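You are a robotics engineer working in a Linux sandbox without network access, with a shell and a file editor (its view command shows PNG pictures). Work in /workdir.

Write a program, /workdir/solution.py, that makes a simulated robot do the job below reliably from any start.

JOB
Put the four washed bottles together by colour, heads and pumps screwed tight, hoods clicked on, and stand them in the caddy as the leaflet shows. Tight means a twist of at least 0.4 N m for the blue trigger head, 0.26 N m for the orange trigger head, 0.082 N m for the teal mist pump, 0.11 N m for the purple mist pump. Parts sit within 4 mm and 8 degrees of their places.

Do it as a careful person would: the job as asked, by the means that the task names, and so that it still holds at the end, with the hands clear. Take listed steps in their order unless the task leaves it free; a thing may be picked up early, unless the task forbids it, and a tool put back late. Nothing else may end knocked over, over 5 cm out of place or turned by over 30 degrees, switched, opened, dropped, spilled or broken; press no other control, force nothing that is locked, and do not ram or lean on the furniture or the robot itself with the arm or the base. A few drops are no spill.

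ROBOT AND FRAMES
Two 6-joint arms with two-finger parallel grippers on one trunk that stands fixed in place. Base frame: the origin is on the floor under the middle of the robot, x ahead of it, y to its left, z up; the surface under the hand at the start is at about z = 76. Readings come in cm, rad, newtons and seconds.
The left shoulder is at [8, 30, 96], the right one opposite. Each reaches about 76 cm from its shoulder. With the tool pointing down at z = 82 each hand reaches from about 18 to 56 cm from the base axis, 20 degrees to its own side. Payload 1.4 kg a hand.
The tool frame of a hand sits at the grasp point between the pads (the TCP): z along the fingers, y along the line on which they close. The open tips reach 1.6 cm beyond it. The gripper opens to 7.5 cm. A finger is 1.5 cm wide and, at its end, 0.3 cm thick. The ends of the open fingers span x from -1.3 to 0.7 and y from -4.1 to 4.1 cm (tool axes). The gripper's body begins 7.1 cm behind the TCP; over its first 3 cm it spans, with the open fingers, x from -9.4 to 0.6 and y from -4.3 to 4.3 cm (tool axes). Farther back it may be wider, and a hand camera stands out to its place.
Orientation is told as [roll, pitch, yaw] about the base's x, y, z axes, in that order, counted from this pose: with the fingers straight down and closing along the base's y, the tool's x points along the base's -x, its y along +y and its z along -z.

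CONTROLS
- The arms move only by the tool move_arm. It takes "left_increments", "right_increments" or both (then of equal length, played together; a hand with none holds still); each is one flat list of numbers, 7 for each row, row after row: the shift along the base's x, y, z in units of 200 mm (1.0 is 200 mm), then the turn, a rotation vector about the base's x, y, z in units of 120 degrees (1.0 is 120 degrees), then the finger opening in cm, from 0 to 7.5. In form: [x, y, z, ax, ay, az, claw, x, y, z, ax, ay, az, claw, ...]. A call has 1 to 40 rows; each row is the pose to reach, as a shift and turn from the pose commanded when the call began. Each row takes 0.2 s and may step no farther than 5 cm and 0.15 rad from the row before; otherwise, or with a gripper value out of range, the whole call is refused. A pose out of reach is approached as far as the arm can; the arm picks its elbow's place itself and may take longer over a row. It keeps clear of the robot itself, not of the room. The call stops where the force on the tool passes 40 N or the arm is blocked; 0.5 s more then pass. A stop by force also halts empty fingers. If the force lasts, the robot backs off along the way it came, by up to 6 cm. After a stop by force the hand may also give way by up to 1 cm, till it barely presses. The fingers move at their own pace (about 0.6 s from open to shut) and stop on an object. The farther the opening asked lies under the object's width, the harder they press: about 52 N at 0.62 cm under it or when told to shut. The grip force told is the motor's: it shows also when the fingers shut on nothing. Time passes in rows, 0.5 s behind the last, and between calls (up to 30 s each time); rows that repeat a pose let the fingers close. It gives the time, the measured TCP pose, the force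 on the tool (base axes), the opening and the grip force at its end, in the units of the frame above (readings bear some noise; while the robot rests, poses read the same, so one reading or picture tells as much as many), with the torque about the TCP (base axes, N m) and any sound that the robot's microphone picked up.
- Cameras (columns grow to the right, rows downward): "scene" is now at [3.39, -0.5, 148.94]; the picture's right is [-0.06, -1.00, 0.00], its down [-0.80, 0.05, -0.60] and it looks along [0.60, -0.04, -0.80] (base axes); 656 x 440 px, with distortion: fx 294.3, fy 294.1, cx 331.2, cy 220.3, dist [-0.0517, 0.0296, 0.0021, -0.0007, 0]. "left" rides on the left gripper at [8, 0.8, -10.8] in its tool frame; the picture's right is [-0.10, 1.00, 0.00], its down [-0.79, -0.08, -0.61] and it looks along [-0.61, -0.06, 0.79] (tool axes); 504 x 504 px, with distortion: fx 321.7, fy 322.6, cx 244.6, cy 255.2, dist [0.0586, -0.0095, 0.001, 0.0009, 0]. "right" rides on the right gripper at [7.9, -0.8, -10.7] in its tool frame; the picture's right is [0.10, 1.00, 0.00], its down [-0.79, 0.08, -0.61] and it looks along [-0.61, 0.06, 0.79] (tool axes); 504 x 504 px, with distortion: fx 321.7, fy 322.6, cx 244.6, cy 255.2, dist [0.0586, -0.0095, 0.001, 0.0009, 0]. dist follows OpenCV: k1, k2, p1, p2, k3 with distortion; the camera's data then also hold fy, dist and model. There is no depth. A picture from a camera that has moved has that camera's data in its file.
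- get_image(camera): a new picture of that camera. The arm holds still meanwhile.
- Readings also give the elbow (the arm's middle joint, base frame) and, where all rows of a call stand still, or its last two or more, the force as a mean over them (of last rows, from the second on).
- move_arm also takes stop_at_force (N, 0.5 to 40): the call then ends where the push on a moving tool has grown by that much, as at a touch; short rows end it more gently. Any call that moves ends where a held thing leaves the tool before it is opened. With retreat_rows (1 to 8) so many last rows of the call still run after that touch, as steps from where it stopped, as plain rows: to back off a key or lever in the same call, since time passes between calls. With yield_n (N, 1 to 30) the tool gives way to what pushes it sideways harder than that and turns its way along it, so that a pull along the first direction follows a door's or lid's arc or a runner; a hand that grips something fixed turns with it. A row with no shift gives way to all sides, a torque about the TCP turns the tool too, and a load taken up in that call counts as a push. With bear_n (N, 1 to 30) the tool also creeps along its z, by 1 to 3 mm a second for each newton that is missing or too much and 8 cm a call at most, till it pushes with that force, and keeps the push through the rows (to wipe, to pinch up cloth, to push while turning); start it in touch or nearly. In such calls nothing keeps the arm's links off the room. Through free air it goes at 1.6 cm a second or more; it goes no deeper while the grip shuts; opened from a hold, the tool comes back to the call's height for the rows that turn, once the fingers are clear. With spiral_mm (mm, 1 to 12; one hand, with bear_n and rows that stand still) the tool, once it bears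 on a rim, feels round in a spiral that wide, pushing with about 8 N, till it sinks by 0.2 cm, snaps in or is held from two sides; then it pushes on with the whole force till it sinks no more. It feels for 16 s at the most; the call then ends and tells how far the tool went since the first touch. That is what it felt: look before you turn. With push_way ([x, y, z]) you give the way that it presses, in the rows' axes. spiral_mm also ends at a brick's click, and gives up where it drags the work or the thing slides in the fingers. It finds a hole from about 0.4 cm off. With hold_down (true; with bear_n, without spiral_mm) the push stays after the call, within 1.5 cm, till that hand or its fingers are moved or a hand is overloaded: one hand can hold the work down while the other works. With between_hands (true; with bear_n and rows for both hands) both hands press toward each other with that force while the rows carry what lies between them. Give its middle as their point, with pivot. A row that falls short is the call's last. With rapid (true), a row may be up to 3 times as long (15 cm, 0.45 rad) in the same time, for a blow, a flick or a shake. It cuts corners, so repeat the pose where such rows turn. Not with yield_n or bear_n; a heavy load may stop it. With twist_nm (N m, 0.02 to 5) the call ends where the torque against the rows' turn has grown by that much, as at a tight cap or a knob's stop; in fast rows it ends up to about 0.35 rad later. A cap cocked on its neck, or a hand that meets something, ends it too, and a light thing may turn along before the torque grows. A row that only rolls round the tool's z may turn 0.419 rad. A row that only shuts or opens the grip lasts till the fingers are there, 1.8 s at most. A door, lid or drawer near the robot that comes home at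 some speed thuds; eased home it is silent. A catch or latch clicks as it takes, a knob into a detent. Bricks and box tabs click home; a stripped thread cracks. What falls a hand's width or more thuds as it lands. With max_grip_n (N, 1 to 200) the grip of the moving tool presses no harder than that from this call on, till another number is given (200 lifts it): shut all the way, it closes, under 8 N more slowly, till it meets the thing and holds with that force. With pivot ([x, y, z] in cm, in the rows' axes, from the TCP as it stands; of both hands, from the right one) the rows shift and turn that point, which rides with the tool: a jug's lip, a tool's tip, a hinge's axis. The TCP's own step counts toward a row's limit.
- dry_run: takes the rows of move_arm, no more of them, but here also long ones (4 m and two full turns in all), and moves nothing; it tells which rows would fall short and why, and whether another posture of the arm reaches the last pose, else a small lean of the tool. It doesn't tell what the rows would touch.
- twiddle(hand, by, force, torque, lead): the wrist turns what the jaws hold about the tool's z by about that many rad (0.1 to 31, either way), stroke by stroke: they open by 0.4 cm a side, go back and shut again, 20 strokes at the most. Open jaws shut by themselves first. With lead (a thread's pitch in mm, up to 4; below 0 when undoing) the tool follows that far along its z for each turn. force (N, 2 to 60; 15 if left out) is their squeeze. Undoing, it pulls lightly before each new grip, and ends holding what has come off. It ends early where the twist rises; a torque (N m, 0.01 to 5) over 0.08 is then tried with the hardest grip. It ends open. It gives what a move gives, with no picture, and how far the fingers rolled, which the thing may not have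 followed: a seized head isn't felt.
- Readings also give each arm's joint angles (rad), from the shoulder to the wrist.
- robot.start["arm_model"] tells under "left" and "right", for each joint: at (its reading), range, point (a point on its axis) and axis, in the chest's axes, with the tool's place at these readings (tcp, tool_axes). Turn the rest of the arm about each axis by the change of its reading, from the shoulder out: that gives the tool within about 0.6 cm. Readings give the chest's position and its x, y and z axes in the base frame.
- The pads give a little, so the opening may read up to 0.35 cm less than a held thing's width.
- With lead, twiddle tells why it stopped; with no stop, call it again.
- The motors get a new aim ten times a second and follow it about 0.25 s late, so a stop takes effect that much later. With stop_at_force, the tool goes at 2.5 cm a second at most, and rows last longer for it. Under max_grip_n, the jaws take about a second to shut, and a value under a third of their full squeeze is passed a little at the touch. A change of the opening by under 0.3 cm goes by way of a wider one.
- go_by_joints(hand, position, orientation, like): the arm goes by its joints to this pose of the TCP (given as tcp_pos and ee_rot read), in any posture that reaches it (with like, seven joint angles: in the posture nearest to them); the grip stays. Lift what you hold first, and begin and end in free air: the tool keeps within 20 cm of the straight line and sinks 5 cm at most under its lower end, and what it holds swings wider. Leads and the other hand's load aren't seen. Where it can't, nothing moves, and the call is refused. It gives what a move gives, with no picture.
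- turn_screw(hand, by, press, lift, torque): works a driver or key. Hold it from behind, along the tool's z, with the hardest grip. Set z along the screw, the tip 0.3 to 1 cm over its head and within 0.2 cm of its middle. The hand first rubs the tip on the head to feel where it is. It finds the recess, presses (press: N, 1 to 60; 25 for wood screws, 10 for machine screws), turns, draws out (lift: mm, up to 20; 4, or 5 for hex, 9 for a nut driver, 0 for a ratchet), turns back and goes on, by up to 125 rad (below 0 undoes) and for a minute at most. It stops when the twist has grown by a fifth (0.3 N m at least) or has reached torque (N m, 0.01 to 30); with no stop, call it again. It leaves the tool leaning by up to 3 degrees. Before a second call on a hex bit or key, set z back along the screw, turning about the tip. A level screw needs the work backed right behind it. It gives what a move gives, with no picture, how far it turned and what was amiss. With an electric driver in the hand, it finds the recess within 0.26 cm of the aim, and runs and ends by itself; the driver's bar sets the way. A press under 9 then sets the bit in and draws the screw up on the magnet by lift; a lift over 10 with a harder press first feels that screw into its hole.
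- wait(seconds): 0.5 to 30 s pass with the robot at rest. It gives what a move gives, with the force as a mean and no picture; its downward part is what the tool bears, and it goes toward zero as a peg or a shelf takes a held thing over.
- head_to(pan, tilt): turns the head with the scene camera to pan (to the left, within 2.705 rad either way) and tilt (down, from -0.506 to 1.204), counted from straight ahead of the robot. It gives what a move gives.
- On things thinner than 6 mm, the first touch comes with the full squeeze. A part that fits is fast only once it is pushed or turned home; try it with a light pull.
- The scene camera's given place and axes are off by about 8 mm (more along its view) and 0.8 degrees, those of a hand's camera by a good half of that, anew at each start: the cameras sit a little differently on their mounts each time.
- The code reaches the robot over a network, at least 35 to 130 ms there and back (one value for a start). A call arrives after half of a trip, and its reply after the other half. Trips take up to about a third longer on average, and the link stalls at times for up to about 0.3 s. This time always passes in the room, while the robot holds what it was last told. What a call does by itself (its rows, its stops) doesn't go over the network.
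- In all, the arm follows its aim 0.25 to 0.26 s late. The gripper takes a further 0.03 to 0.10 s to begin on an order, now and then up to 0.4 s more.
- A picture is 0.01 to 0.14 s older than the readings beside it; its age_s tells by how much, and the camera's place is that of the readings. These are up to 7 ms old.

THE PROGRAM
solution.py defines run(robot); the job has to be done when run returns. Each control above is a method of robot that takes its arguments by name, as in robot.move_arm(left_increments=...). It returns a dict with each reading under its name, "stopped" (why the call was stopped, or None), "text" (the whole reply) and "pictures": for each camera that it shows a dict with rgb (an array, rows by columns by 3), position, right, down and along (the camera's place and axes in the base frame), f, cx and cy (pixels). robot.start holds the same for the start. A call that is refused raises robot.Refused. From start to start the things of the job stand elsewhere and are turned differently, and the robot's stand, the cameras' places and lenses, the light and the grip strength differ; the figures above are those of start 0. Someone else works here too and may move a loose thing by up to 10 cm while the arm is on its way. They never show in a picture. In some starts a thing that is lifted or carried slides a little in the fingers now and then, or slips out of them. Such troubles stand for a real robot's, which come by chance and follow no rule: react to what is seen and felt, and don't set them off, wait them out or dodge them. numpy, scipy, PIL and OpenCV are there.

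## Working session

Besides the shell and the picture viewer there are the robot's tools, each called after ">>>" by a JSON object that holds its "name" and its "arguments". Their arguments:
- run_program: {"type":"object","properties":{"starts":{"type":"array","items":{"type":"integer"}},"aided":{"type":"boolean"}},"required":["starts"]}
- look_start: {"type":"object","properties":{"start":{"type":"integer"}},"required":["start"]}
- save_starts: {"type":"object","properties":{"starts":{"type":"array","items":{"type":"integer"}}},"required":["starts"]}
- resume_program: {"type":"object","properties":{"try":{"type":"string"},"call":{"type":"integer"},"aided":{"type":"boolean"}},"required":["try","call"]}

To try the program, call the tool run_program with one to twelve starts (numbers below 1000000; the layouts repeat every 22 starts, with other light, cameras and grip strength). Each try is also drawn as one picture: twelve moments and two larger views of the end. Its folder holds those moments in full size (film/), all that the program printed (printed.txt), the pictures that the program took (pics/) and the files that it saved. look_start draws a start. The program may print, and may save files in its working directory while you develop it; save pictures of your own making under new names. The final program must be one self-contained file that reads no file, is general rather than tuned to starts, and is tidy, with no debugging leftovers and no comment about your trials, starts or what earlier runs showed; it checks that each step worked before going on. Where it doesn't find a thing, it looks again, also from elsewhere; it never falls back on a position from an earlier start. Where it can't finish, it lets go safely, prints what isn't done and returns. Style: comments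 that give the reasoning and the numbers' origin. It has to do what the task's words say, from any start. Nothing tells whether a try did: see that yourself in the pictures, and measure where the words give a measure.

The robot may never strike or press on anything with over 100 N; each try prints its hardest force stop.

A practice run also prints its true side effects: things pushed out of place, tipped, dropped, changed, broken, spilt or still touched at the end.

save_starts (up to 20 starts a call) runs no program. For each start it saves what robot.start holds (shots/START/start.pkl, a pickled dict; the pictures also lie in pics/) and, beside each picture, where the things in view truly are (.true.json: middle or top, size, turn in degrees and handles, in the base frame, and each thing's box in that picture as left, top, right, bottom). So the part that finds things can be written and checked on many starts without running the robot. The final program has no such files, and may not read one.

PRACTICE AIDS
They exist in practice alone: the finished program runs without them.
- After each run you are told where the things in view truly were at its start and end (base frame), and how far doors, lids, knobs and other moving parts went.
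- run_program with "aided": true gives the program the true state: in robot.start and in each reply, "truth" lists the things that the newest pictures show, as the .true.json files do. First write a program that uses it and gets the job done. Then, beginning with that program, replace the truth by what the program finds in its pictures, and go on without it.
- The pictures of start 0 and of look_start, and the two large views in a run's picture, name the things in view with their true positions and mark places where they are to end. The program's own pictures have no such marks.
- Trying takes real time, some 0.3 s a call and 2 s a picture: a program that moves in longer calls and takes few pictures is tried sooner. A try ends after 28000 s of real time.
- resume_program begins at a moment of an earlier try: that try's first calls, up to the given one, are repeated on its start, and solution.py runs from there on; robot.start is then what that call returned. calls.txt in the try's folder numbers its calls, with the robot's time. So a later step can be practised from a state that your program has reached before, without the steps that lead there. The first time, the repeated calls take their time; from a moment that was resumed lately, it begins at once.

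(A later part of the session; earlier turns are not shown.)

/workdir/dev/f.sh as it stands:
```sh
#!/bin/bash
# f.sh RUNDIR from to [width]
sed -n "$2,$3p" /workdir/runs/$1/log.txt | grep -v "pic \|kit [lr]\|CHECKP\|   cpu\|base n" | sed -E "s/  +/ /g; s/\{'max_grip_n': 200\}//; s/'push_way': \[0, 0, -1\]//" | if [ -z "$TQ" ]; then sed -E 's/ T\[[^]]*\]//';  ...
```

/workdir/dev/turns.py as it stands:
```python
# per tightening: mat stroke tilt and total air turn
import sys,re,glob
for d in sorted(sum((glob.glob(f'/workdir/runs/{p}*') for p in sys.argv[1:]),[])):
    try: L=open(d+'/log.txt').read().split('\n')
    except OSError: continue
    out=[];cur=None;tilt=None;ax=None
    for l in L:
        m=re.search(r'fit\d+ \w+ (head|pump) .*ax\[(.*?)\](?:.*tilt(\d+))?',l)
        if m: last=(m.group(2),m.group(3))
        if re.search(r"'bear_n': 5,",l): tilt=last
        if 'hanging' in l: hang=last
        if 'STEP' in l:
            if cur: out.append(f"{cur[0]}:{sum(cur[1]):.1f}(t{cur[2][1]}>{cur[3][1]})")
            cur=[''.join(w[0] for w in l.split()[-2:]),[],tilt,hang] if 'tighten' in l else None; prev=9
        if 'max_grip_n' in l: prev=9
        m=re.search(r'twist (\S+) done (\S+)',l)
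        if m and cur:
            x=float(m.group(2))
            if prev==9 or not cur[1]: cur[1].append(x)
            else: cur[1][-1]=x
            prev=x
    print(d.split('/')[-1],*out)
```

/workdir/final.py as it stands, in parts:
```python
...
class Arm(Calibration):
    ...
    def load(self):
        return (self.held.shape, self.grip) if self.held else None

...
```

```bash
cd /workdir; TQ=1 dev/f.sh 029_start59 1135 1243 230; python dev/turns.py 024 026 027 029
```

```text
 #645 t1123.5 r n2 p[30.96, -31.89, 88.9] F[-0.1, -1.9, 0.2] T[0.06, -0.01, -0.06] o3.21/60.0 
 #646 t1124.4 r n2 p[30.95, -31.85, 88.93] F[0.8, -1.1, 0.9] T[0.09, -0.01, -0.04] o3.21/59.6 
 #647 t1125.4 r n2 p[30.85, -31.85, 88.96] F[0.6, 1.4, 2.2] T[0.04, -0.03, -0.05] o3.21/59.0 
 #648 t1126.4 r n2 p[30.82, -31.79, 88.94] F[1.1, -0.4, 0.8] T[0.04, 0.0, 0.02] o3.21/59.3 
 #649 t1127.3 r n2 p[31.01, -31.73, 88.77] F[-0.8, 0.7, 5.8] T[0.07, -0.01, 0.06] o3.21/59.5 {'stop_at_force': 20} 
 #650 t1128.7 r n4 p[31.01, -31.75, 88.72] F[-0.8, 0.7, 5.4] T[0.04, 0.01, 0.0] o3.21/59.2 {'bear_n': 4, } 
 SEAT [-0.2 -0. -0. ] [ 0.1 0.06 11.69]
 #651 t1129.7 r n2 p[30.99, -31.63, 88.84] F[-0.5, -2.7, 0.4] T[0.08, -0.05, 0.01] o3.21/59.9 
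 #652 t1130.7 r n2 p[31.03, -31.97, 88.9] F[-0.4, 0.8, 2.1] T[0.07, -0.03, -0.02] o3.21/59.7 
 #653 t1131.7 r n2 p[31.14, -31.91, 88.9] F[0.3, -1.2, 0.2] T[0.12, -0.02, -0.02] o3.21/59.9 
 #654 t1132.7 r n2 p[31.26, -32.02, 88.88] F[0.7, 2.8, 3.7] T[0.03, 0.0, 0.05] o3.21/59.9 
 #655 t1133.7 r n2 p[31.16, -31.99, 88.94] F[-0.2, -0.6, -0.6] T[0.06, -0.01, -0.03] o3.21/59.8 
 #656 t1134.7 r n2 p[31.25, -32.01, 88.79] F[-1.3, 3.1, 5.3] T[0.05, -0.02, 0.04] o3.21/59.8 {'stop_at_force': 20} 
 #657 t1136.0 r n4 p[31.23, -31.99, 88.76] F[0.7, 1.4, 5.7] T[0.1, 0.01, 0.05] o3.21/59.8 {'bear_n': 4, } 
 SEAT [ 0.1 -0.17 -0. ] [-0.19 -0.01 11.72]
 #658 t1137.0 r n2 p[31.3, -31.97, 88.85] F[-1.2, -0.7, -0.4] T[0.05, -0.01, -0.04] o3.21/59.5 
 #659 t1138.0 r n2 p[31.17, -31.71, 88.86] F[0.3, -1.8, -0.6] T[0.05, -0.03, -0.02] o3.21/59.5 
 #660 t1139.0 r n2 p[31.1, -31.63, 88.86] F[0.5, -1.8, 0.4] T[-0.01, 0.03, 0.04] o3.21/59.3 
 #661 t1139.9 r n2 p[31.29, -31.59, 88.86] F[-0.8, -1.9, 0.5] T[0.0, 0.01, 0.0] o3.21/59.8 
 #662 t1140.9 r n2 p[31.24, -31.65, 88.85] F[0.4, 0.7, 0.8] T[0.02, -0.03, -0.04] o3.21/60.0 
 #663 t1141.9 r n2 p[31.27, -31.67, 88.75] F[0.2, 0.9, 5.2] T[0.05, 0.04, 0.02] o3.21/60.2 {'stop_at_force': 20} 
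 #664 t1143.2 r n4 p[31.31, -31.69, 88.71] F[0.2, 1.3, 4.9] T[0.04, 0.01, 0.06] o3.21/59.1 {'bear_n': 4, } 
 SEAT [ 0.1 0.17 -0. ] [ 0.02 -0.23 11.76]
 #665 t1144.2 r n2 p[31.26, -31.63, 88.82] F[0.4, -2.5, 0.9] T[0.1, -0.04, 0.02] o3.21/59.7 
 #666 t1145.2 r n2 p[31.39, -31.77, 88.86] F[-0.9, -0.8, -0.4] T[0.07, 0.02, 0.0] o3.21/60.1 
 #667 t1146.2 r n2 p[31.44, -31.76, 88.85] F[-0.3, -0.5, -0.3] T[-0.01, 0.01, -0.01] o3.21/59.2 
 #668 t1147.2 r n2 p[31.43, -31.83, 88.78] F[-0.2, 0.5, -0.1] T[0.02, -0.02, -0.04] o3.21/59.6 
 #669 t1148.1 r n2 p[31.46, -31.65, 88.75] F[-0.7, -1.1, 0.8] T[-0.03, 0.05, 0.01] o3.21/60.1 
 #670 t1149.1 r n2 p[31.5, -31.82, 88.18] F[1.5, 0.7, 1.5] T[0.06, 0.04, 0.02] o3.21/60.0 {'stop_at_force': 20} 
 #671 t1150.5 r n4 p[31.55, -31.83, 87.99] F[-0.6, -0.4, 6.0] T[-0.25, 0.32, 0.02] o3.21/59.3 {'bear_n': 4, } 
 SEAT [0.38 0. 0. ] [-0.18 -0.38 11.04]
 #672 t1151.9 r n1 p[31.57, -31.88, 88.01] F[0.6, 0.3, 1.7] T[0.01, 0.04, 0.02] o4.21/0.1  
 #673 t1154.2 r n9 p[28.86, -35.19, 89.11] F[1.5, 1.3, 1.7] T[0.0, -0.03, -0.04] o4.21/0.2 
 fit174 orange head n377 sup0.88 d[0.17 0.25 0.04] r[ 0. -0.2 1.7] -> [-13.18 -16.67 87.66] ax[-0. -0.03 1. ] TRUE err[-0. 0.05 0.08] tilt0
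 STEP screw the orange head on
 PICK orange head right shroud m6.2 op+2.2 z4.0 | tilt2 az87 p[-13.2 -16.8 91.7] lw0.42
 #675 t1161.5 l n29 p[31.59, 52.55, 107.71] F[-3.3, -1.7, -3.7] T[0.01, -0.04, -0.08] o7.49/0.0 
 #676 t1162.6 l n3 p[25.39, 54.66, 107.4] F[2.5, 1.0, 2.0] T[-0.06, 0.05, 0.02] o7.49/0.0 
 #677 t1167.7 r n22 p[31.17, -32.07, 100.73] F[-0.1, -0.6, 1.2] T[0.01, 0.01, 0.06] o4.21/0.0 
 #678 t1169.0 r n1 p[31.23, -32.11, 100.64] F[-1.9, 0.3, -0.8] T[0.0, -0.04, -0.02] o3.99/0.0  
 fit175 orange head n192 sup0.94 d[-0.03 0.13 0.04] r[-1.3 0.2 -1.7] -> [-13.22 -16.6 87.69] ax[ 0. -0.01 1. ] TRUE err[-0.06 0.06 0.12] tilt0
 #680 t1170.4 r n3 p[31.28, -31.59, 96.15] F[-0.3, -0.4, 1.7] T[0.03, -0.01, 0.03] o3.99/0.2 
 fit176 orange head n183 sup0.90 d[-0.05 0.03 0.06] r[-0.4 -0.1 0. ] -> [-13.26 -16.59 87.76] ax[-0. 0. 1.] TRUE err[-0.1 0.05 0.19] tilt0
 #682 t1171.6 r n2 p[31.21, -31.53, 95.1] F[1.4, 1.0, 1.2] T[0.01, 0.0, 0.0] o3.99/0.1 
 #683 t1172.5 r n2 p[31.26, -31.41, 94.12] F[0.3, -0.4, 0.7] T[0.06, 0.02, 0.02] o3.99/0.0 
 #684 t1173.5 r n2 p[31.22, -31.47, 93.94] F[1.6, 0.2, -0.3] T[0.03, 0.0, 0.02] o3.99/0.1 
 #685 t1174.5 r n2 p[31.25, -31.66, 94.06] F[1.0, 0.7, -0.3] T[-0.01, 0.0, 0.02] o3.99/0.1 
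 #686 t1175.5 r n2 p[31.28, -31.51, 94.09] F[-0.5, 0.0, -0.9] T[0.01, 0.01, 0.02] o3.99/0.1 
 #687 t1177.0 r n3 p[31.06, -31.6, 91.77] F[-2.8, 0.8, -0.8] T[-0.03, -0.02, -0.03] o3.99/0.0 {'stop_at_force': 20} 
 #688 t1178.0 r n2 p[31.21, -31.49, 91.57] F[-1.9, -0.2, -0.1] T[-0.02, 0.01, -0.03] o3.99/0.1 
 #689 t1179.0 r n2 p[31.21, -31.51, 91.66] F[-0.5, -0.5, -1.6] T[-0.01, -0.03, -0.01] o3.99/0.1 
 #690 t1180.1 r n1 p[31.23, -31.53, 91.64] F[0.8, -0.7, 0.6] T[0.02, -0.02, 0.0] o1.8/60.3  
 fit177 orange head n154 sup0.94 d[ 0.09 -0.04 -0.02] r[ 0.9 1.1 -0.2] -> [-13.21 -16.62 87.73] ax[ 0.02 -0.01 1. ] TRUE err[-0.09 0.05 0.14] tilt0
 #692 t1184.1 r n16 p[31.35, -31.82, 91.63] F[1.5, -0.9, -0.1] T[-0.03, 0.01, -0.02] o1.8/60.0 
 #693 t1185.5 r n4 p[31.32, -31.82, 91.58] F[-1.4, 0.5, 3.0] T[-0.02, 0.0, 0.0] o1.8/59.8 {'bear_n': 5, } 
 #694 t1191.1 r n25 p[31.36, -30.94, 91.25] F[-0.3, 0.9, 5.5] T[-0.1, -0.2, -0.02] o1.8/60.2 {'bear_n': 10, } 
 #695 t1192.6 r n5 p[31.59, -30.81, 91.11] F[0.7, -0.4, 10.4] T[-0.05, -0.11, 0.02] o1.8/59.9 {'bear_n': 10, } 
 #696 t1194.4 r n4 p[31.3, -31.23, 93.84] F[0.1, 0.8, -3.0] T[0.06, -0.06, 0.01] o1.8/60.0 {'stop_at_force': 20} 
 fit178 orange head n165 sup0.94 d[-0.01 -0.01 -0. ] r[-0. 0.5 0.1] -> [-13.31 -16.47 90.16] ax[ 0.04 -0.01 1. ] TRUE err[-0.01 0.02 0.1 ] tilt3
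 hanging, standing [np.float64(0.9855072463768115), np.float64(0.40132450331125874)]
 STEP tighten the orange head
 #698 t1195.8 l n1 p[25.37, 54.62, 107.35] F[0.4, -0.2, -0.9] T[-0.01, 0.03, 0.02] o7.49/0.0  
 #699 t1203.3 r n35 p[34.04, -15.2, 97.95] F[2.4, 1.4, 0.0] T[-0.03, 0.02, 0.03] o1.8/60.2 
 #700 t1206.9 r n15 p[35.14, -4.35, 100.64] F[-2.3, -3.9, -3.4] T[0.01, 0.0, -0.03] o1.8/60.3 
 fit179 orange bottle n225 sup0.93 d[-0.03 0.12 -0.04] r[0.8 0.3 0.3] -> [-6.16 15.01 87.33] ax[-0.26 -0.26 0.93] TRUE err[-0.08 -0.02 0.29] tilt22
 #702 t1212.4 l n23 p[36.69, 4.66, 92.91] F[-0.3, 0.2, 2.1] T[0.03, 0.1, 0.07] o7.49/0.1 
 fit180 orange bottle n316 sup0.93 d[ 0.04 0.01 -0.13] r[-1.4 -0.2 -0.8] -> [-6.12 14.89 87.16] ax[-0.26 -0.23 0.94] TRUE err[-0.07 -0.09 0.06] tilt22
 #704 t1214.2 l n5 p[36.76, 1.79, 91.6] F[-1.0, 2.2, 1.5] T[0.0, 0.04, -0.02] o7.49/0.1 
 #705 t1215.2 l n2 p[37.29, 0.88, 91.44] F[-0.9, 0.8, 1.3] T[0.01, 0.0, 0.03] o7.49/0.0 
 #706 t1216.3 l n2 p[37.18, 0.77, 91.43] F[-0.2, -0.4, -2.9] T[-0.04, -0.03, 0.05] o7.49/0.1 
 #707 t1217.2 l n2 p[37.2, 0.76, 91.36] F[-2.4, 1.1, -1.1] T[0.01, 0.01, -0.01] o7.49/0.1 
 #708 t1218.8 l n3 p[37.58, -1.37, 90.66] F[-1.8, 0.9, 0.6] T[0.01, 0.02, -0.02] o7.49/0.0 {'stop_at_force': 20} 
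 #709 t1219.8 l n2 p[37.64, -1.57, 90.58] F[-3.4, 1.4, 0.7] T[-0.06, -0.01, -0.04] o7.49/0.0 
 #710 t1220.7 l n2 p[37.65, -1.59, 90.73] F[-0.8, -0.4, -1.9] T[0.02, -0.03, 0.02] o7.49/0.0 
 #711 t1221.7 l n2 p[37.77, -1.53, 90.75] F[-0.4, 1.0, 1.1] T[0.04, -0.01, 0.03] o7.49/0.1 
 #712 t1222.7 l n2 p[37.58, -1.52, 90.62] F[0.3, 1.0, 0.9] T[0.02, -0.03, 0.02] o7.49/0.0 
 #713 t1224.4 l n1 p[37.58, -1.54, 90.63] F[-0.8, 0.4, 0.2] T[0.01, -0.04, 0.0] o4.84/34.6 {'max_grip_n': np.float64(34.90691489361702)} 
 #714 t1227.9 r n30 p[34.92, -4.41, 100.49] F[1.8, 2.3, 0.6] T[0.12, -0.01, -0.04] o1.8/60.0 {'twist_nm': 0.22} ['stopped in row 13 (right hand): the torque grew by the amount asked; the commanded pose is now the measured one'] ST
 twist -0.08 done 0.82
 #715 t1228.9 r n2 p[34.92, -4.43, 100.52] F[-4.4, -0.8, -3.6] T[-0.17, -0.31, 0.23] o1.8/60.4 
 twist 0.30 done 0.86
 #716 t1229.9 r n2 p[34.86, -4.44, 100.45] F[-3.8, 0.2, -2.7] T[-0.22, -0.36, 0.51] o1.8/60.2 
 twist 0.59 done 0.90
 #717 t1230.9 r n2 p[34.72, -4.48, 100.41] F[-5.1, 1.2, -3.1] T[-0.37, -0.44, 0.69] o1.8/59.7 
 twist 0.84 done 0.94
 #718 t1231.8 r n2 p[34.59, -4.49, 100.32] F[-5.7, 0.6, -3.7] T[-0.54, -0.56, 0.82] o1.81/60.2 
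 twist 1.01 done 0.98
 #719 t1232.8 l n1 p[37.3, -1.53, 90.48] F[0.9, -1.3, -0.1] T[0.03, 0.06, -0.05] o7.46/0.1  
 #720 t1236.1 l n7 p[36.98, 4.65, 93.0] F[2.0, -0.1, -0.7] T[0.01, 0.02, 0.02] o7.46/0.1 {'stop_at_force': 25} 
 #721 t1241.3 l n23 p[25.58, 54.63, 107.82] F[1.1, 2.6, 2.9] T[-0.02, 0.02, -0.02] o7.46/0.0 
 STEP stand the orange bottle in the caddy
024_start2
024_start24
024_start26 tp:4.8(t1>1) pp:4.9(t3>5) bh:6.8(t0>3)
024_start31 tp:4.9(t0>1) pp:0.0(t1>1) pp:4.9(t1>1) bh:6.6(t0>2) oh:6.4(t0>1)
024_start35 tp:4.7(t2>2) pp:4.9(t0>1) bh:6.5(t0>1) oh:6.8(t0>4)
024_start42 tp:4.7(t1>1) pp:5.1(t1>0) bh:6.6(t0>2)
026_start22 tp:4.9(t1>1) pp:4.9(t1>2) bh:6.5(t0>2) oh:7.9(t0>2)
026_start23 tp:4.9(t1>4) pp:4.9(t1>0) oh:6.9(t0>3)
026_start27 pp:5.0(t1>3) bh:6.8(t0>1) oh:6.7(t0>1)
026_start28 tp:4.7(t1>0) pp:4.9(t1>1) bh:6.5(t0>1) oh:7.3(t0>5)
026_start30 tp:4.7(t0>1) pp:4.8(t1>1) bh:6.9(t0>1) oh:6.5(t1>1)
026_start34 tp:4.9(t2>3) pp:4.9(t2>1) bh:7.5(t0>4) oh:6.9(t1>2)
027_start45 tp:4.9(t1>3) pp:5.1(t1>5) oh:6.8(t0>3) bh:7.7(t0>2)
027_start46 tp:5.0(t1>1) pp:5.1(t1>2) bh:6.9(t0>2) oh:6.9(t0>5)
027_start47 tp:4.9(t1>1) pp:4.9(t1>0) bh:6.7(t0>2) oh:6.6(t0>1)
027_start48 tp:4.9(t1>1) pp:4.9(t1>2) bh:6.8(t0>2) oh:6.9(t0>4)
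027_start49 tp:4.7(t1>0) pp:4.9(t1>1) bh:7.0(t0>4) oh:6.5(t0>2)
027_start51 tp:4.7(t1>2) pp:0.0(t0>1) pp:0.0(t0>1) pp:4.9(t0>1) bh:7.3(t0>3) oh:6.5(t0>1)
029_start53 tp:5.0(t2>5) pp:4.9(t1>2) bh:6.8(t0>3) oh:7.0(t0>5)
029_start54 tp:4.7(t0>1) pp:4.9(t1>1) bh:7.4(t1>8) oh:7.1(t0>4)
029_start55 tp:4.9(t1>1) pp:4.9(t1>0) bh:6.8(t0>2) oh:7.3(t1>3)
029_start58 tp:4.7(t0>1) pp:5.0(t1>1) bh:6.9(t0>3) oh:1.0(t0>4)
029_start59 tp:4.9(t1>2) pp:4.9(t0>1) bh:7.3(t0>2) oh:1.0(t0>3)
029_start60 tp:4.7(t1>1) pp:5.2(t1>5) oh:6.7(t0>1)
```

```bash
cd /workdir; grep -n "STEP\|FAILED\|BUG\|PUSH\|thud" runs/029_start60/log.txt | cut -c1-200 | head -40; python - <<'E'
import json,glob
f=sorted(glob.glob('/workdir/shots/14/pics/*scene*.true.json'))[0]
d=json.load(open(f))
d=d if isinstance(d,list) else d.get('things',d)
for o in d:
    if 'orange' in o['name']: print(o)
E
grep -l "thud\|left the tool\|slipped" runs/02[3-9]*/log.txt
```

```text
39:   STEP screw the teal pump on
107:   STEP tighten the teal pump
140:   STEP put the teal hood on
194:   STEP stand the teal bottle in the caddy
254:   STEP screw the purple pump on
370:   STEP tighten the purple pump
412:   STEP put the purple hood on
467:   STEP stand the purple bottle in the caddy
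527:   STEP screw the blue head on
554: #308 t547.1  r n40 p[31.61, -33.55, 85.09] F[-0.6, -0.3, 0.7] T[0.02, 0.0, 0.01] o0.0/45.7  ['heard: thud', 'stopped in row 40 (right hand): the held thing left the tool; the commanded pose is no
555:   FAILED the blue body slipped in the fingers
564:   STEP screw the blue head on
586:   PUSH orange head right [ 10.78 -41.52  78.75] [ 0.52  0.37 -0.77] [1.76 4.68 0.  ] [  9.07 -33.    78.28] [ 0.7  -0.69  0.16]
611: #341 t618.4  r n23 p[37.33, -47.68, 101.6] F[0.8, 0.8, -0.1] T[-0.01, -0.03, -0.01] o0.0/46.3  ['heard: thud, thud, thud', 'stopped in row 16 (right hand): the held thing left the tool; the comma
827:   STEP find the blue head
830:   FAILED the blue head is nowhere to be seen
940:   STEP find the blue head
943:   FAILED the blue head is nowhere to be seen
1048:   STEP screw the orange head on
1325:   STEP screw the orange head on
1457:   STEP tighten the orange head
1594:   STEP stand the orange bottle in the caddy
1744:   STEP find the blue head
1747:   FAILED the blue head is nowhere to be seen
1857:   STEP find the blue head
1860:   FAILED the blue head is nowhere to be seen
1969:   STEP find the blue head
1972:   FAILED the blue head is nowhere to be seen
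{'name': 'orange sprayer body', 'centre': [46.7, 31.4, 82.4], 'size': [5.1, 5.0, 11.7], 'yaw': 103.0, 'tilt': 0, 'foot_top_z': [76.6, 88.3], 'box': [166, 229, 196, 262]}
{'name': 'orange trigger head', 'centre': [51.3, -41.1, 78.5], 'size': [7.8, 3.3, 14.4], 'yaw': -162.0, 'tilt': 96, 'foot_top_z': [75.7, 81.3], 'box': [408, 197, 454, 225]}
runs/023_start20/log.txt
runs/024_start42/log.txt
runs/029_start60/log.txt
```

```bash
cd /workdir; dev/f.sh 029_start60 527 618 220; grep -n "thud\|left the tool\|slipped" runs/023_start20/log.txt runs/024_start42/log.txt | cut -c1-300; ls runs/029_start60 runs/029_start60/film
```

```text
 STEP screw the blue head on
 PICK blue body right body m7.3 op+1.9 z4.9 | tilt52 az72 p[10.5 14.5 81.6] lw0.23 -> tilt51 az-64 p[-13.1 -33.9 81.5] lw0.41
 #292 t520.5 l n29 p[25.76, 54.84, 107.67] F[-2.2, -1.6, -2.3] o7.51/0.1 
 #293 t522.8 r n8 p[52.46, 7.08, 92.31] F[-7.1, -4.1, -1.7] o4.48/0.1 
 #294 t524.2 r n1 p[52.48, 7.11, 92.39] F[0.7, 0.2, -0.4] o7.47/0.1  
 fit78 blue body n185 sup0.99 d[-0.08 0.14 -0.06] r[-0.4 0.1 -0. ] -> [10.62 15.23 76.54] ax[0. 0.01 1. ] TRUE err[-0.08 0.07 0.02] tilt0
 #296 t525.9 r n4 p[53.63, 11.37, 84.98] F[-4.0, -3.1, 0.3] o7.47/0.1 
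 fit79 blue body n194 sup0.93 d[ 0.09 0.15 -0.03] r[ 0.2 -0.5 -0. ] -> [10.76 15.44 76.57] ax[-0.01 -0. 1. ] TRUE err[0.01 0.22 0.04] tilt0
 #298 t527.3 r n3 p[53.81, 12.62, 84.38] F[-4.5, -4.0, 0.2] o7.47/0.0 
 #299 t528.5 r n3 p[54.1, 13.35, 83.47] F[-7.1, -6.1, 0.9] o7.47/0.2 
 #300 t529.7 r n2 p[54.16, 13.26, 83.5] F[-9.2, -5.4, 0.1] o7.47/0.1 
 #301 t530.6 r n2 p[54.03, 13.29, 83.32] F[1.9, 1.6, 0.1] o7.47/0.1 
 #302 t531.6 r n2 p[54.06, 13.32, 83.49] F[-3.4, -1.6, 0.8] o7.47/0.1 
 #303 t533.3 r n4 p[54.7, 15.12, 82.21] F[-3.1, -1.8, 0.8] o7.47/0.0 {'stop_at_force': 20} 
 #304 t534.3 r n2 p[54.6, 15.12, 81.96] F[-1.0, -0.8, 0.2] o7.47/0.1 
 #305 t535.8 r n1 p[54.57, 15.08, 81.83] F[-3.8, -2.9, -0.2] o5.48/59.6  
 #306 t537.6 r n4 p[54.57, 15.09, 84.64] F[-2.3, -2.1, -0.2] o5.48/59.7 {'stop_at_force': 25} 
 fit80 blue body n132 sup0.74 d[-0.01 -0.07 0.24] r[ 4. -1.3 0. ] -> [10.78 15.59 79.22] ax[-0.02 -0.07 1. ] TRUE err[-0.05 0.01 2.68] tilt0
 fit81 blue body n119 sup0.95 d[0.07 0.24 0.57] r[-0.4 0. -0. ] -> [10.73 15.44 79.54] ax[-0. 0.01 1. ] TRUE err[0.03 0.31 3.02] tilt0
 #308 t547.1 r n40 p[31.61, -33.55, 85.09] F[-0.6, -0.3, 0.7] o0.0/45.7 ['heard: thud', 'stopped in row 40 (right hand): the held thing left the tool; the commanded pose is now the measured one'] STOP stopped in row 40 (
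 FAILED the blue body slipped in the fingers
 #309 t548.3 r n1 p[31.63, -33.57, 85.09] F[0.6, 0.6, -1.0] o7.51/0.1  
 #310 t551.1 r n11 p[25.77, -54.86, 107.7] F[-0.9, 2.2, -1.5] o7.51/0.0 
 #312 t555.9 r n19 p[25.14, -42.74, 98.45] F[0.1, 0.1, 2.2] o7.51/0.0 
 blue body search 2 [0.98]
 STEP screw the blue head on
 PICK blue head right shroud m18.2 op+2.2 z4.3 | tilt22 az1 p[ 6.4 -20. 90.9] lw0.63 -> tilt21 az20 p[-11.1 -35.4 92. ] lw0.78
 #314 t563.1 r n14 p[47.26, -19.82, 104.15] F[-5.8, -2.3, -3.4] o7.51/0.1 
 #315 t564.1 r n1 p[47.25, -19.86, 104.06] F[2.0, 0.2, 1.4] o4.0/0.0  
 fit82 blue head n185 sup0.99 d[-0.02 -0.04 0.06] r[-0.1 0.2 -0.6] -> [ 6.48 -20.03 86.66] ax[ 0.01 -0. 1. ] TRUE err[-0.06 -0.03 -0. ] tilt0
 #317 t565.7 r n4 p[49.42, -20.0, 95.36] F[3.0, 1.2, 1.3] o4.0/0.0 
 fit83 blue head n246 sup0.90 d[-0.09 -0. 0.11] r[0.2 0. 0.3] -> [ 6.39 -20.03 86.77] ax[ 0.01 -0. 1. ] TRUE err[-0.15 -0.03 0.1 ] tilt0
 #319 t566.9 r n2 p[49.79, -20.01, 94.32] F[0.1, 0.0, 0.7] o4.0/0.1 
 #320 t567.9 r n2 p[50.06, -19.99, 93.19] F[-6.4, -1.0, -1.6] o4.0/0.2 
 #321 t569.4 r n3 p[51.0, -19.99, 91.18] F[-4.1, -0.6, -0.5] o4.0/0.0 {'stop_at_force': 20} 
 #322 t570.3 r n1 p[50.98, -20.01, 91.15] F[-4.9, 0.6, 1.1] o1.78/60.2  
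 #323 t575.0 r n11 p[51.16, -20.1, 101.09] F[-4.1, -1.6, -2.1] o1.78/60.0 {'stop_at_force': 25} 
 fit84 blue head n304 sup0.96 d[ 0.05 -0.01 0.01] r[ 0.1 -0.1 -0.1] -> [ 6.56 -20.09 96.75] ax[ 0. -0. 1.] TRUE err[-0.17 0.02 0.18] tilt0
 OUTLOOK 18.369883412189093 16.290090141910742 1
 PUSH orange head right [ 10.78 -41.52 78.75] [ 0.52 0.37 -0.77] [1.76 4.68 0. ] [ 9.07 -33. 78.28] [ 0.7 -0.69 0.16]
 #325 t595.9 r n20 p[45.48, -54.86, 99.1] F[3.0, -3.0, 0.6] o1.78/60.0 
 fit85 orange head n108 sup0.86 d[ 0.11 -0.04 0.15] r[-0. 0.1 0.2] -> [ 10.88 -35.11 78.43] ax[ 0.16 -0.97 0.16] TRUE err[-0.05 0.11 0.11] tilt80
 #327 t597.7 r n5 p[48.36, -52.53, 90.98] F[-1.7, 2.0, -0.2] o1.78/59.9 
 fit86 orange head n129 sup0.87 d[-0.09 -0.04 0.14] r[0.1 0.2 0.1] -> [ 10.79 -35.15 78.43] ax[ 0.17 -0.97 0.16] TRUE err[-0.15 0.06 0.12] tilt80
 fit87 blue head n310 sup0.90 d[ 0.01 0.01 -0.02] r[0.1 0.1 0.1] -> [ 5.23 -49.35 87.8 ] ax[-0.34 -0.69 0.64] TRUE err[-0.15 0.04 0.02] tilt50
 #329 t599.0 r n2 p[48.99, -52.15, 90.7] F[0.1, -0.6, 0.8] o1.78/60.1 
 #330 t600.2 r n3 p[49.66, -51.77, 89.48] F[2.2, -2.6, 0.1] o1.78/60.1 
 #331 t601.2 r n2 p[49.69, -51.83, 89.59] F[3.3, -3.0, 0.9] o1.78/59.6 
 #332 t602.2 r n2 p[49.6, -51.79, 89.58] F[3.6, -3.8, -0.4] o1.78/60.7 
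 #333 t603.7 r n3 p[50.78, -50.96, 87.91] F[-3.4, 3.1, -0.8] o1.78/60.6 {'stop_at_force': 20} 
 #334 t604.7 r n2 p[50.78, -50.94, 87.77] F[0.2, -0.1, 0.6] o1.78/59.8 
 #335 t607.3 r n6 p[52.58, -46.29, 87.45] F[0.9, -1.4, -0.7] o1.78/60.4 {'stop_at_force': 12} 
 #336 t608.3 r n2 p[52.5, -46.79, 87.59] F[-2.4, 2.8, -0.2] o1.78/60.4 {'stop_at_force': 20} 
 #337 t610.6 r n5 p[50.02, -48.44, 90.73] F[1.5, -1.6, -0.5] o1.78/59.7 {'stop_at_force': 25} 
 fit88 blue head n310 sup0.89 d[ 0.01 0. -0. ] r[-0. -0. 0.1] -> [ 6.92 -45.13 87.64] ax[-0.33 -0.69 0.65] TRUE err[-0.18 0.05 0.15] tilt49
 fit89 orange head n166 sup0.75 d[-0.3 -0.08 -0.11] r[1.5 5.4 1.3] -> [ 8.7 -33.11 78.4 ] ax[ 0.73 -0.68 0.08] TRUE err[-0.26 -0.02 -0.42] tilt94
 #339 t614.3 r n14 p[25.79, -54.75, 107.85] F[-0.4, -0.3, -1.1] o1.78/59.4 
 #341 t618.4 r n23 p[37.33, -47.68, 101.6] F[0.8, 0.8, -0.1] o0.0/46.3 ['heard: thud, thud, thud', 'stopped in row 16 (right hand): the held thing left the tool; the commanded pose is now the measured one'] STOP stopped 
 #342 t622.0 r n3 p[36.65, -47.56, 103.8] F[-1.0, 1.2, -1.8] o0.0/46.1 {'stop_at_force': 10} 
 #343 t624.1 r n7 p[45.34, -39.39, 98.39] F[0.6, 0.2, 1.0] o0.0/45.9 
 blue head search 2 []
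 orange head search 2 [0.97 0.97 0.96]
 #345 t628.2 r n10 p[34.76, -26.34, 88.56] F[3.6, 0.6, -1.2] o0.0/46.0 
runs/023_start20/log.txt:1663: #1114 t1988.7  l n23 p[51.33, 32.49, 87.12] F[2.1, -0.6, -0.5] T[0.03, 0.03, -0.01] o4.07/6.5  ['heard: thud, thud'] 
runs/023_start20/log.txt:2027: #1228 t2367.1  l n16 p[37.27, -1.51, 93.04] F[-0.6, 1.6, -1.6] T[0.0, -0.04, -0.03] o4.03/5.0  ['heard: thud, thud'] 
runs/023_start20/log.txt:2724: #1414 t2980.1  l n17 p[42.8, -1.95, 86.09] F[2.1, -2.0, -1.3] T[-0.03, 0.03, -0.03] o4.0/2.9  ['heard: thud'] 
runs/023_start20/log.txt:2908: #1452 t3122.2  l n18 p[63.78, 15.43, 86.63] F[-1.0, -1.1, -1.9] T[0.0, -0.04, 0.01] o3.96/0.1  ['stopped in row 18 (left hand): the held thing left the tool; the commanded pose is now the measured one'] STOP stopped in row 18 (left hand): the held thing left the tool; 
runs/024_start42/log.txt:1335:   FAILED the orange head slipped out of the fingers
runs/024_start42/log.txt:1337: #791 t1367.9  l n1 p[41.76, 33.47, 99.69] F[-0.1, 0.0, -0.9] T[0.01, -0.01, 0.01] o3.93/0.1 {'max_grip_n': 200} ['heard: thud'] 
runs/024_start42/log.txt:1338: #792 t1373.7  l n26 p[25.63, 54.73, 107.64] F[-0.5, -0.7, -2.7] T[0.05, 0.0, 0.0] o3.93/0.0  ['heard: thud, thud'] 
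runs/029_start60:
calls.txt
cp_f1.pkl
cp_f2.pkl
cp_f3.pkl
cp_f4.pkl
cp_f5.pkl
cp_f6.pkl
cp_s1.pkl
cp_s10.pkl
cp_s11.pkl
cp_s12.pkl
cp_s13.pkl
cp_s14.pkl
cp_s15.pkl
cp_s16.pkl
cp_s17.pkl
cp_s18.pkl
cp_s19.pkl
cp_s2.pkl
cp_s3.pkl
cp_s4.pkl
cp_s5.pkl
cp_s6.pkl
cp_s7.pkl
cp_s8.pkl
cp_s9.pkl
film
film.png
fits
log.txt
pics
printed.txt
solution.py

runs/029_start60/film:
00_0s.png
01_79s.png
02_142s.png
03_294s.png
04_457s.png
05_740s.png
06_903s.png
07_1224s.png
08_1431s.png
09_1885s.png
10_2051s.png
11_2303s.png
```

```bash
cd /workdir; dev/f.sh 029_start59 880 1075 190 | grep -v " n2 p" | head -120
```

```text
 STEP screw the orange head on
 #509 t885.1 l n19 p[25.6, 54.9, 107.43] F[1.4, 1.9, 2.0] o7.49/0.1 
 #510 t889.5 r n19 p[44.5, -51.54, 84.44] F[2.7, -2.7, 0.2] o5.53/0.1 
 #512 t893.7 r n17 p[42.56, -49.79, 84.11] F[-3.1, 1.9, -0.3] o5.53/0.0 
 fit119 orange head n879 sup0.82 d[ 0.07 -0.02 0.03] r[0.7 0.4 0.5] -> [ 0.75 -36.14 78.69] ax[-0.83 0.52 -0.21] TRUE err[ 0.02 -0.03 0.11] tilt102
 PICK orange body right body m10.5 op+1.4 z4.1 | tilt39 az104 p[-14.7 15.1 80.8] lw0.13 -> tilt39 az61 p[-13.7 -16.3 80.7] lw0.55
 #514 t905.3 r n17 p[31.7, -6.1, 92.12] F[-0.3, -0.8, 1.6] o5.53/0.1 
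 #515 t906.3 r n1 p[31.68, -6.14, 92.06] F[-1.5, -0.2, 0.3] o6.53/0.1  
 fit120 orange body n184 sup0.87 d[ 0.07 0.15 -0.09] r[-0.1 0.1 0. ] -> [-14.61 15.14 76.51] ax[0. 0. 1.] TRUE err[ 0. 0.05 -0.02] tilt0
 #517 t907.9 r n4 p[30.52, -2.45, 83.82] F[0.4, -0.6, 1.2] o6.53/0.0 
 fit121 orange body n320 sup0.96 d[ 0.02 -0.05 0.04] r[-0.3 0.1 -0. ] -> [-14.59 15.07 76.64] ax[0. 0.01 1. ] TRUE err[0.02 0. 0.12] tilt0
 #522 t912.5 r n3 p[30.05, 0.26, 80.28] F[-1.3, -1.3, 1.6] o6.53/0.1 {'stop_at_force': 20} 
 #523 t914.0 r n1 p[30.07, 0.3, 80.29] F[2.0, 0.1, 1.6] o4.96/59.5  
 #524 t915.8 r n4 p[30.2, 0.32, 82.97] F[2.3, 1.5, -2.7] o4.96/59.7 {'stop_at_force': 25} 
 fit122 orange body n414 sup0.96 d[ 0.03 -0.04 0.07] r[ 0.5 0.2 -0. ] -> [-14.46 15.13 79.46] ax[ 0. -0. 1.] TRUE err[-0.03 -0.07 0.14] tilt0
 #526 t924.4 r n39 p[30.87, -31.25, 87.35] F[0.0, 1.1, -0.3] o4.96/60.3 
 #527 t925.6 r n3 p[31.21, -31.8, 84.63] F[-0.2, 0.0, 1.1] o4.96/59.5 
 fit123 orange body n415 sup0.98 d[-0. -0.01 0. ] r[-0.2 0.3 0. ] -> [-13.71 -16.3 80.44] ax[-0. -0.01 1. ] TRUE err[-0.02 0.02 0.22] tilt1
 #530 t928.4 r n4 p[31.0, -31.77, 81.31] F[-0.1, -0.8, 0.3] o4.96/60.0 {'stop_at_force': 20} 
 #533 t931.8 r n4 p[31.2, -31.88, 80.97] F[1.4, 2.0, 4.1] o4.96/59.8 {'bear_n': 3, } 
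 #534 t932.7 r n1 p[31.22, -31.87, 80.92] F[-0.3, 0.5, 0.6] o6.56/0.0  
 #535 t934.3 r n5 p[31.33, -29.1, 84.42] F[-0.3, -0.2, -2.0] o6.56/0.1 
 fit124 orange body n324 sup0.81 d[ 0.03 -0.08 0.02] r[-0.1 0.1 0. ] -> [-13.68 -16.53 76.62] ax[0. 0. 1.] TRUE err[ 0.02 -0.02 0.1 ] tilt0
 fit125 orange body n324 sup0.81 d[ 0.03 -0.08 0.02] r[-0.1 0.1 0. ] -> [-13.68 -16.53 76.62] ax[0. 0. 1.] TRUE err[ 0.02 -0.02 0.09] tilt0
 PICK orange head right collar m15.7 op+0.9 z0.5 | tilt43 az-5 p[ 0.1 -36. 79.2] lw1.00 -> tilt64 az51 p[-14.1 -17. 88. ] lw0.32
 #537 t942.7 r n29 p[37.95, -49.81, 89.76] F[0.4, -0.7, 2.1] o6.56/0.1 
 #538 t943.7 r n1 p[37.93, -49.81, 89.71] F[0.3, 0.0, 1.0] o4.26/0.1  
 fit126 orange head n298 sup0.96 d[-0.02 0.01 0.06] r[-0.8 -0.7 -0.6] -> [ 0.71 -36.14 78.66] ax[-0.82 0.52 -0.23] TRUE err[ 0.07 -0.05 0.11] tilt102
 #540 t945.3 r n4 p[41.88, -50.21, 81.58] F[-4.2, 1.8, 1.1] o4.26/0.1 
 fit127 orange head n391 sup0.92 d[0.09 0.05 0. ] r[-0.1 0. -0.3] -> [ 0.8 -36.1 78.65] ax[-0.82 0.52 -0.23] TRUE err[ 0.15 -0.01 0.1 ] tilt102
 #545 t950.0 r n3 p[44.98, -50.68, 78.63] F[-3.7, 1.6, 3.0] o4.26/0.1 {'stop_at_force': 20} 
 #550 t955.3 r n1 p[44.98, -50.52, 78.36] F[0.2, -0.2, -0.3] o3.23/60.0  
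 #551 t957.1 r n4 p[44.93, -50.57, 81.14] F[-0.3, 0.1, -2.0] o3.25/59.7 {'stop_at_force': 25} 
 fit128 orange head n486 sup0.29 d[ 0.02 0.05 -0.22] r[-1.3 -3.6 -1.4] -> [ 0.46 -35.94 81.19] ax[-0.79 0.54 -0.28] TRUE err[ 0.77 -0.2 -1.15] tilt143
 fit129 orange head n515 sup0.31 d[ 0.06 0. -0.21] r[-4.2 -7.6 -3.2] -> [ 0.41 -36.01 81.41] ax[-0.75 0.55 -0.36] TRUE err[ 0.65 -0.3 -0.77] tilt143
 fit130 orange head n513 sup0.49 d[ 1.11 -0.12 -1.53] r[ -9.6 -25.8 -7.8] -> [ 0.94 -36.14 80.77] ax[-0.55 0.55 -0.63] TRUE err[ 0.81 -0.45 -0.82] tilt143
 #553 t965.4 r n34 p[31.21, -31.17, 99.34] F[-0.5, -0.4, 1.3] o3.25/59.9 
 fit131 orange head n486 sup0.27 d[0.08 0.14 0.07] r[-2.6 0.1 -0.8] -> [-13.45 -16.42 99.37] ax[-0.01 0.07 1. ] TRUE err[ 0.86 0.94 -0.48] tilt43
 fit132 orange head n518 sup0.31 d[ 0.2 0.26 -0.17] r[-8.2 5.1 2.3] -> [-13.55 -16.56 99.16] ax[0.07 0.16 0.98] TRUE err[ 0.61 0.65 -0.69] tilt43
 fit133 orange head n517 sup0.45 d[ 1.03 1.42 -0.61] r[-21.4 16.6 -6.7] -> [-13.27 -15.91 98.97] ax[0.29 0.36 0.89] TRUE err[ 0.42 0.8 -0.74] tilt43
 #555 t973.1 l n31 p[29.64, -25.71, 105.43] F[-0.9, 9.3, -3.5] o7.49/0.0 
 fit134 orange body n263 sup0.89 d[ 0.01 -0.07 0.05] r[0.1 0.3 0. ] -> [-13.69 -16.58 76.65] ax[ 0. -0. 1.] TRUE err[ 0.04 -0.09 0.12] tilt0
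 fit135 orange head n501 sup0.31 d[0.11 0.23 0.25] r[-2.3 -0.3 -0.1] -> [-13.4 -16.33 99.55] ax[-0.02 0.06 1. ] TRUE err[ 0.93 0.96 -0.29] tilt43
 fit136 orange head n484 sup0.33 d[0.35 0.47 0.24] r[ 0.3 0.4 -2.7] -> [-13.2 -15.97 99.53] ax[-0.01 0.01 1. ] TRUE err[ 1.1 1.38 -0.33] tilt43
 fit137 orange head n333 sup0.22 d[-0.14 -0.04 0.02] r[ 1.4 -0.7 0.2] -> [-13.63 -16.43 99.31] ax[-0.03 -0.01 1. ] TRUE err[ 0.71 0.99 -0.54] tilt43
 fit138 orange head n342 sup0.23 d[-0.01 0.13 -0.32] r[ 3.8 -3.8 0.6] -> [-13.37 -16.14 98.99] ax[-0.08 -0.05 1. ] TRUE err[ 1.08 1.36 -0.84] tilt43
 FAILED the orange head does not show in the fingers
 STEP screw the orange head on
 #558 t981.7 l n31 p[25.83, 54.97, 107.73] F[0.9, 0.6, 2.6] o7.49/0.2 
 fit139 orange head n495 sup0.24 d[0.09 0.14 0.02] r[-2.2 2.5 -0.8] -> [-13.61 -16.4 98.81] ax[0.05 0.04 1. ] TRUE err[ 0.67 0.92 -0.48] tilt43
 fit140 orange head n522 sup0.32 d[0.07 0.19 0.25] r[-6.2 5.4 -5.2] -> [-13.77 -16.52 99.06] ax[0.1 0.1 0.99] TRUE err[ 0.39 0.63 -0.22] tilt43
 fit141 orange head n485 sup0.46 d[ 1.2 1.65 -1.2 ] r[-21.9 17.7 -0.6] -> [-13.16 -15.73 97.89] ax[0.3 0.36 0.88] TRUE err[ 0.61 0.93 -1.25] tilt43
 #561 t989.8 l n29 p[33.11, -21.16, 105.43] F[-2.2, 5.4, -2.4] o7.49/0.0 
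 fit142 orange body n239 sup0.82 d[-0.01 -0.03 0.01] r[0.1 0.4 0. ] -> [-13.71 -16.61 76.61] ax[ 0.01 -0. 1. ] TRUE err[ 0.03 -0.12 0.08] tilt0
 fit143 orange body n237 sup0.82 d[-0.01 -0.03 0.01] r[0.1 0.4 0. ] -> [-13.71 -16.61 76.61] ax[ 0.01 -0. 1. ] TRUE err[ 0.03 -0.12 0.09] tilt0
 fit144 orange head n486 sup0.28 d[0.14 0.29 0.06] r[-3.3 0.6 1.3] -> [-13.46 -16.31 98.85] ax[0.01 0.06 1. ] TRUE err[ 0.9 0.99 -0.42] tilt43
 fit145 orange head n525 sup0.34 d[-0.06 0.16 0.29] r[-6.2 5.1 -4.9] -> [-13.88 -16.56 99.1 ] ax[0.1 0.1 0.99] TRUE err[ 0.3 0.58 -0.18] tilt43
 fit146 orange head n331 sup0.22 d[ 0.07 0.14 -0.35] r[-2.5 1.8 0.4] -> [-13.59 -16.43 98.43] ax[0.04 0.04 1. ] TRUE err[ 0.73 0.89 -0.85] tilt43
 fit147 orange head n322 sup0.27 d[ 0.17 0.44 -0.17] r[-7.9 7. -1.1] -> [-13.73 -16.37 98.65] ax[0.13 0.13 0.98] TRUE err[ 0.41 0.75 -0.63] tilt43
 FAILED the orange head does not show in the fingers
 #565 t999.3 l n29 p[29.92, 53.44, 107.48] F[-0.5, -0.8, -0.2] o7.49/0.0 
 #567 t1008.5 r n35 p[35.13, -0.08, 82.06] F[-0.3, -0.1, 0.5] o3.25/59.8 
 fit148 orange head n485 sup0.30 d[-0.06 0.02 -0.29] r[-0.3 -4.3 0.2] -> [-9.4 15.51 82.02] ax[-0.86 -0.43 -0.26] TRUE err[ 0.53 0.82 -1.2 ] tilt141
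 fit149 orange head n528 sup0.37 d[ 0.08 0.06 -0.18] r[ 2.5 -9.1 -1.9] -> [-9.29 15.43 82.36] ax[-0.85 -0.39 -0.35] TRUE err[ 0.64 0.66 -0.67] tilt141
 fit150 orange head n494 sup0.36 d[ 1.01 1.15 -1.64] r[ 15.8 -24.5 -9.8] -> [-8.61 15.96 81.64] ax[-0.75 -0.17 -0.64] TRUE err[ 1.19 0.78 -0.75] tilt141
 #573 t1014.4 r n3 p[36.26, 1.13, 80.13] F[0.0, -3.1, 9.9] o3.25/60.2 {'stop_at_force': 20} 
 #574 t1015.6 r n3 p[36.38, 1.27, 79.8] F[2.7, -2.7, 10.8] o3.25/60.3 
 #575 t1016.8 r n3 p[36.19, 1.16, 79.73] F[4.7, -0.2, 9.6] o3.25/59.8 
 #576 t1018.0 r n3 p[36.18, 1.12, 79.59] F[3.3, -1.4, 13.1] o3.25/60.0 
 #578 t1020.3 r n3 p[36.01, 1.08, 79.06] F[5.1, -0.4, 16.6] o3.25/60.0 {'stop_at_force': 20} 
 #579 t1021.7 r n4 p[35.6, 0.69, 79.2] F[5.7, 3.6, 8.8] o3.25/60.3 {'bear_n': 3, } 
 #580 t1022.7 r n1 p[34.45, -0.68, 78.1] F[2.6, 2.8, 6.3] o4.22/0.0  
 #581 t1024.2 r n5 p[29.96, -5.4, 79.79] F[3.2, 2.9, -2.9] o4.25/0.0 
 orange head MISSING
 fit151 orange head n230 sup0.21 d[-0.08 0.02 -0.18] r[-0.5 -0.2 1.3] -> [-8.96 16.35 79.15] ax[-0.87 -0.44 -0.22] TRUE err[3.07 2.88 0.69] tilt101
 fit152 orange head n226 sup0.30 d[-0.08 0.18 -0.23] r[-3.4 -0.8 3.2] -> [-9. 16.62 79.07] ax[-0.85 -0.48 -0.21] TRUE err[2.97 3.22 0.55] tilt101
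 fit153 orange head n235 sup0.44 d[ 0.07 -0.24 -0.49] r[-9. 6.1 -3.5] -> [-8.68 15.96 78.43] ax[-0.92 -0.39 -0.07] TRUE err[ 3.49 2.4 -0.4 ] tilt101
 FAILED the orange head is not where it was
 #583 t1027.6 r n7 p[34.02, -1.94, 82.31] F[1.4, 2.3, 1.8] o4.25/0.0 {'stop_at_force': 25} 
 #584 t1032.8 r n23 p[25.66, -54.84, 107.81] F[-0.5, 2.3, -2.8] o4.25/0.0 
 #586 t1038.1 l n21 p[30.77, 14.76, 98.59] F[-0.2, 0.5, 0.7] o7.49/0.0 
 orange head search 2 [0.97 0.97 0.97]
 STEP screw the orange head on
 #588 t1042.0 l n8 p[31.08, -1.46, 83.84] F[-3.5, 4.1, 0.7] o7.49/0.1 
 #590 t1047.5 l n22 p[25.59, 55.14, 107.7] F[-0.4, -0.3, -2.8] o7.49/0.0 
 #591 t1052.3 r n21 p[30.15, -3.47, 83.74] F[0.4, -0.1, -0.4] o4.25/0.1 
 fit154 orange head n880 sup0.90 d[ 0.03 -0.04 -0.18] r[-0.8 -0.3 0.1] -> [-12.06 13.66 78.59] ax[-0.91 -0.36 -0.19] TRUE err[0.13 0.04 0.01] tilt101
 PICK orange head right collar m15.9 op+0.9 z0.6 | tilt30 az37 p[-12.6 13.4 78.9] lw0.89 -> tilt72 az57 p[-13.9 -17. 88.1] lw0.22
 #593 t1058.2 r n7 p[28.42, -5.16, 90.92] F[0.3, -1.5, -2.2] o4.25/0.0 
 #594 t1059.0 r n1 p[28.42, -5.16, 90.92] F[-0.1, -0.1, -0.9] o4.25/0.0  
 fit155 orange head n312 sup0.97 d[-0.06 -0. 0.09] r[ 0.4 -0.6 -0.1] -> [-12.12 13.65 78.7 ] ax[-0.91 -0.35 -0.2 ] TRUE err[0.06 0.02 0.15] tilt101
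 #596 t1060.6 r n4 p[30.47, -3.42, 82.47] F[-0.1, 0.5, 2.3] o4.25/0.0 
 fit156 orange head n422 sup0.93 d[ 0.04 -0.05 0.02] r[ 0.3 -0.2 -0.1] -> [-12.09 13.59 78.65] ax[-0.91 -0.35 -0.21] TRUE err[ 0.1 -0.04 0.11] tilt101
 #601 t1065.3 r n3 p[32.14, -2.02, 78.63] F[-1.8, -2.1, 0.0] o4.25/0.1 {'stop_at_force': 20} 
 #604 t1068.7 r n1 p[32.22, -2.15, 78.52] F[0.5, 0.5, -1.1] o3.21/58.8  
 #605 t1070.5 r n4 p[32.19, -2.21, 81.41] F[0.5, 0.6, -2.4] o3.21/59.6 {'stop_at_force': 25} 
 fit157 orange head n495 sup0.94 d[0.06 0.04 0.04] r[-0.2 0.3 -0.2] -> [-12.09 13.58 81.5 ] ax[-0.92 -0.35 -0.2 ] TRUE err[0.1 0.04 0.14] tilt101
 #607 t1079.4 r n39 p[31.36, -31.34, 99.53] F[0.2, 0.5, 0.5] o3.21/59.9 
 fit158 orange head n489 sup0.85 d[-0.01 -0.01 0.01] r[ 1.4 -0.9 0.1] -> [-13.52 -16.48 99. ] ax[-0.02 -0.01 1. ] TRUE err[ 0.01 -0.05 0.04] tilt1
 fit159 orange head n489 sup0.85 d[-0.01 -0.01 0.01] r[ 1.5 -0.9 0.2] -> [-13.52 -16.48 99. ] ax[-0.02 -0.02 1. ] TRUE err[ 0.01 -0.04 0.04] tilt1
 #609 t1086.3 l n28 p[41.78, -16.82, 105.3] F[4.8, -4.4, 2.2] o7.49/0.0 
 #610 t1087.7 l n4 p[33.22, -25.1, 104.67] F[-1.2, 2.3, 1.0] o7.49/0.1 
 fit160 orange body n249 sup0.86 d[0.01 0.05 0.03] r[0.1 0.1 0. ] -> [-13.67 -16.56 76.63] ax[ 0. -0. 1.] TRUE err[ 0.04 -0.07 0.11] tilt0
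 fit161 orange head n484 sup0.86 d[-0.11 -0.08 0.37] r[ 0. -0. 0.] -> [-13.61 -16.57 99.35] ax[-0.03 -0.02 1. ] TRUE err[-0.07 -0.14 0.39] tilt1
```

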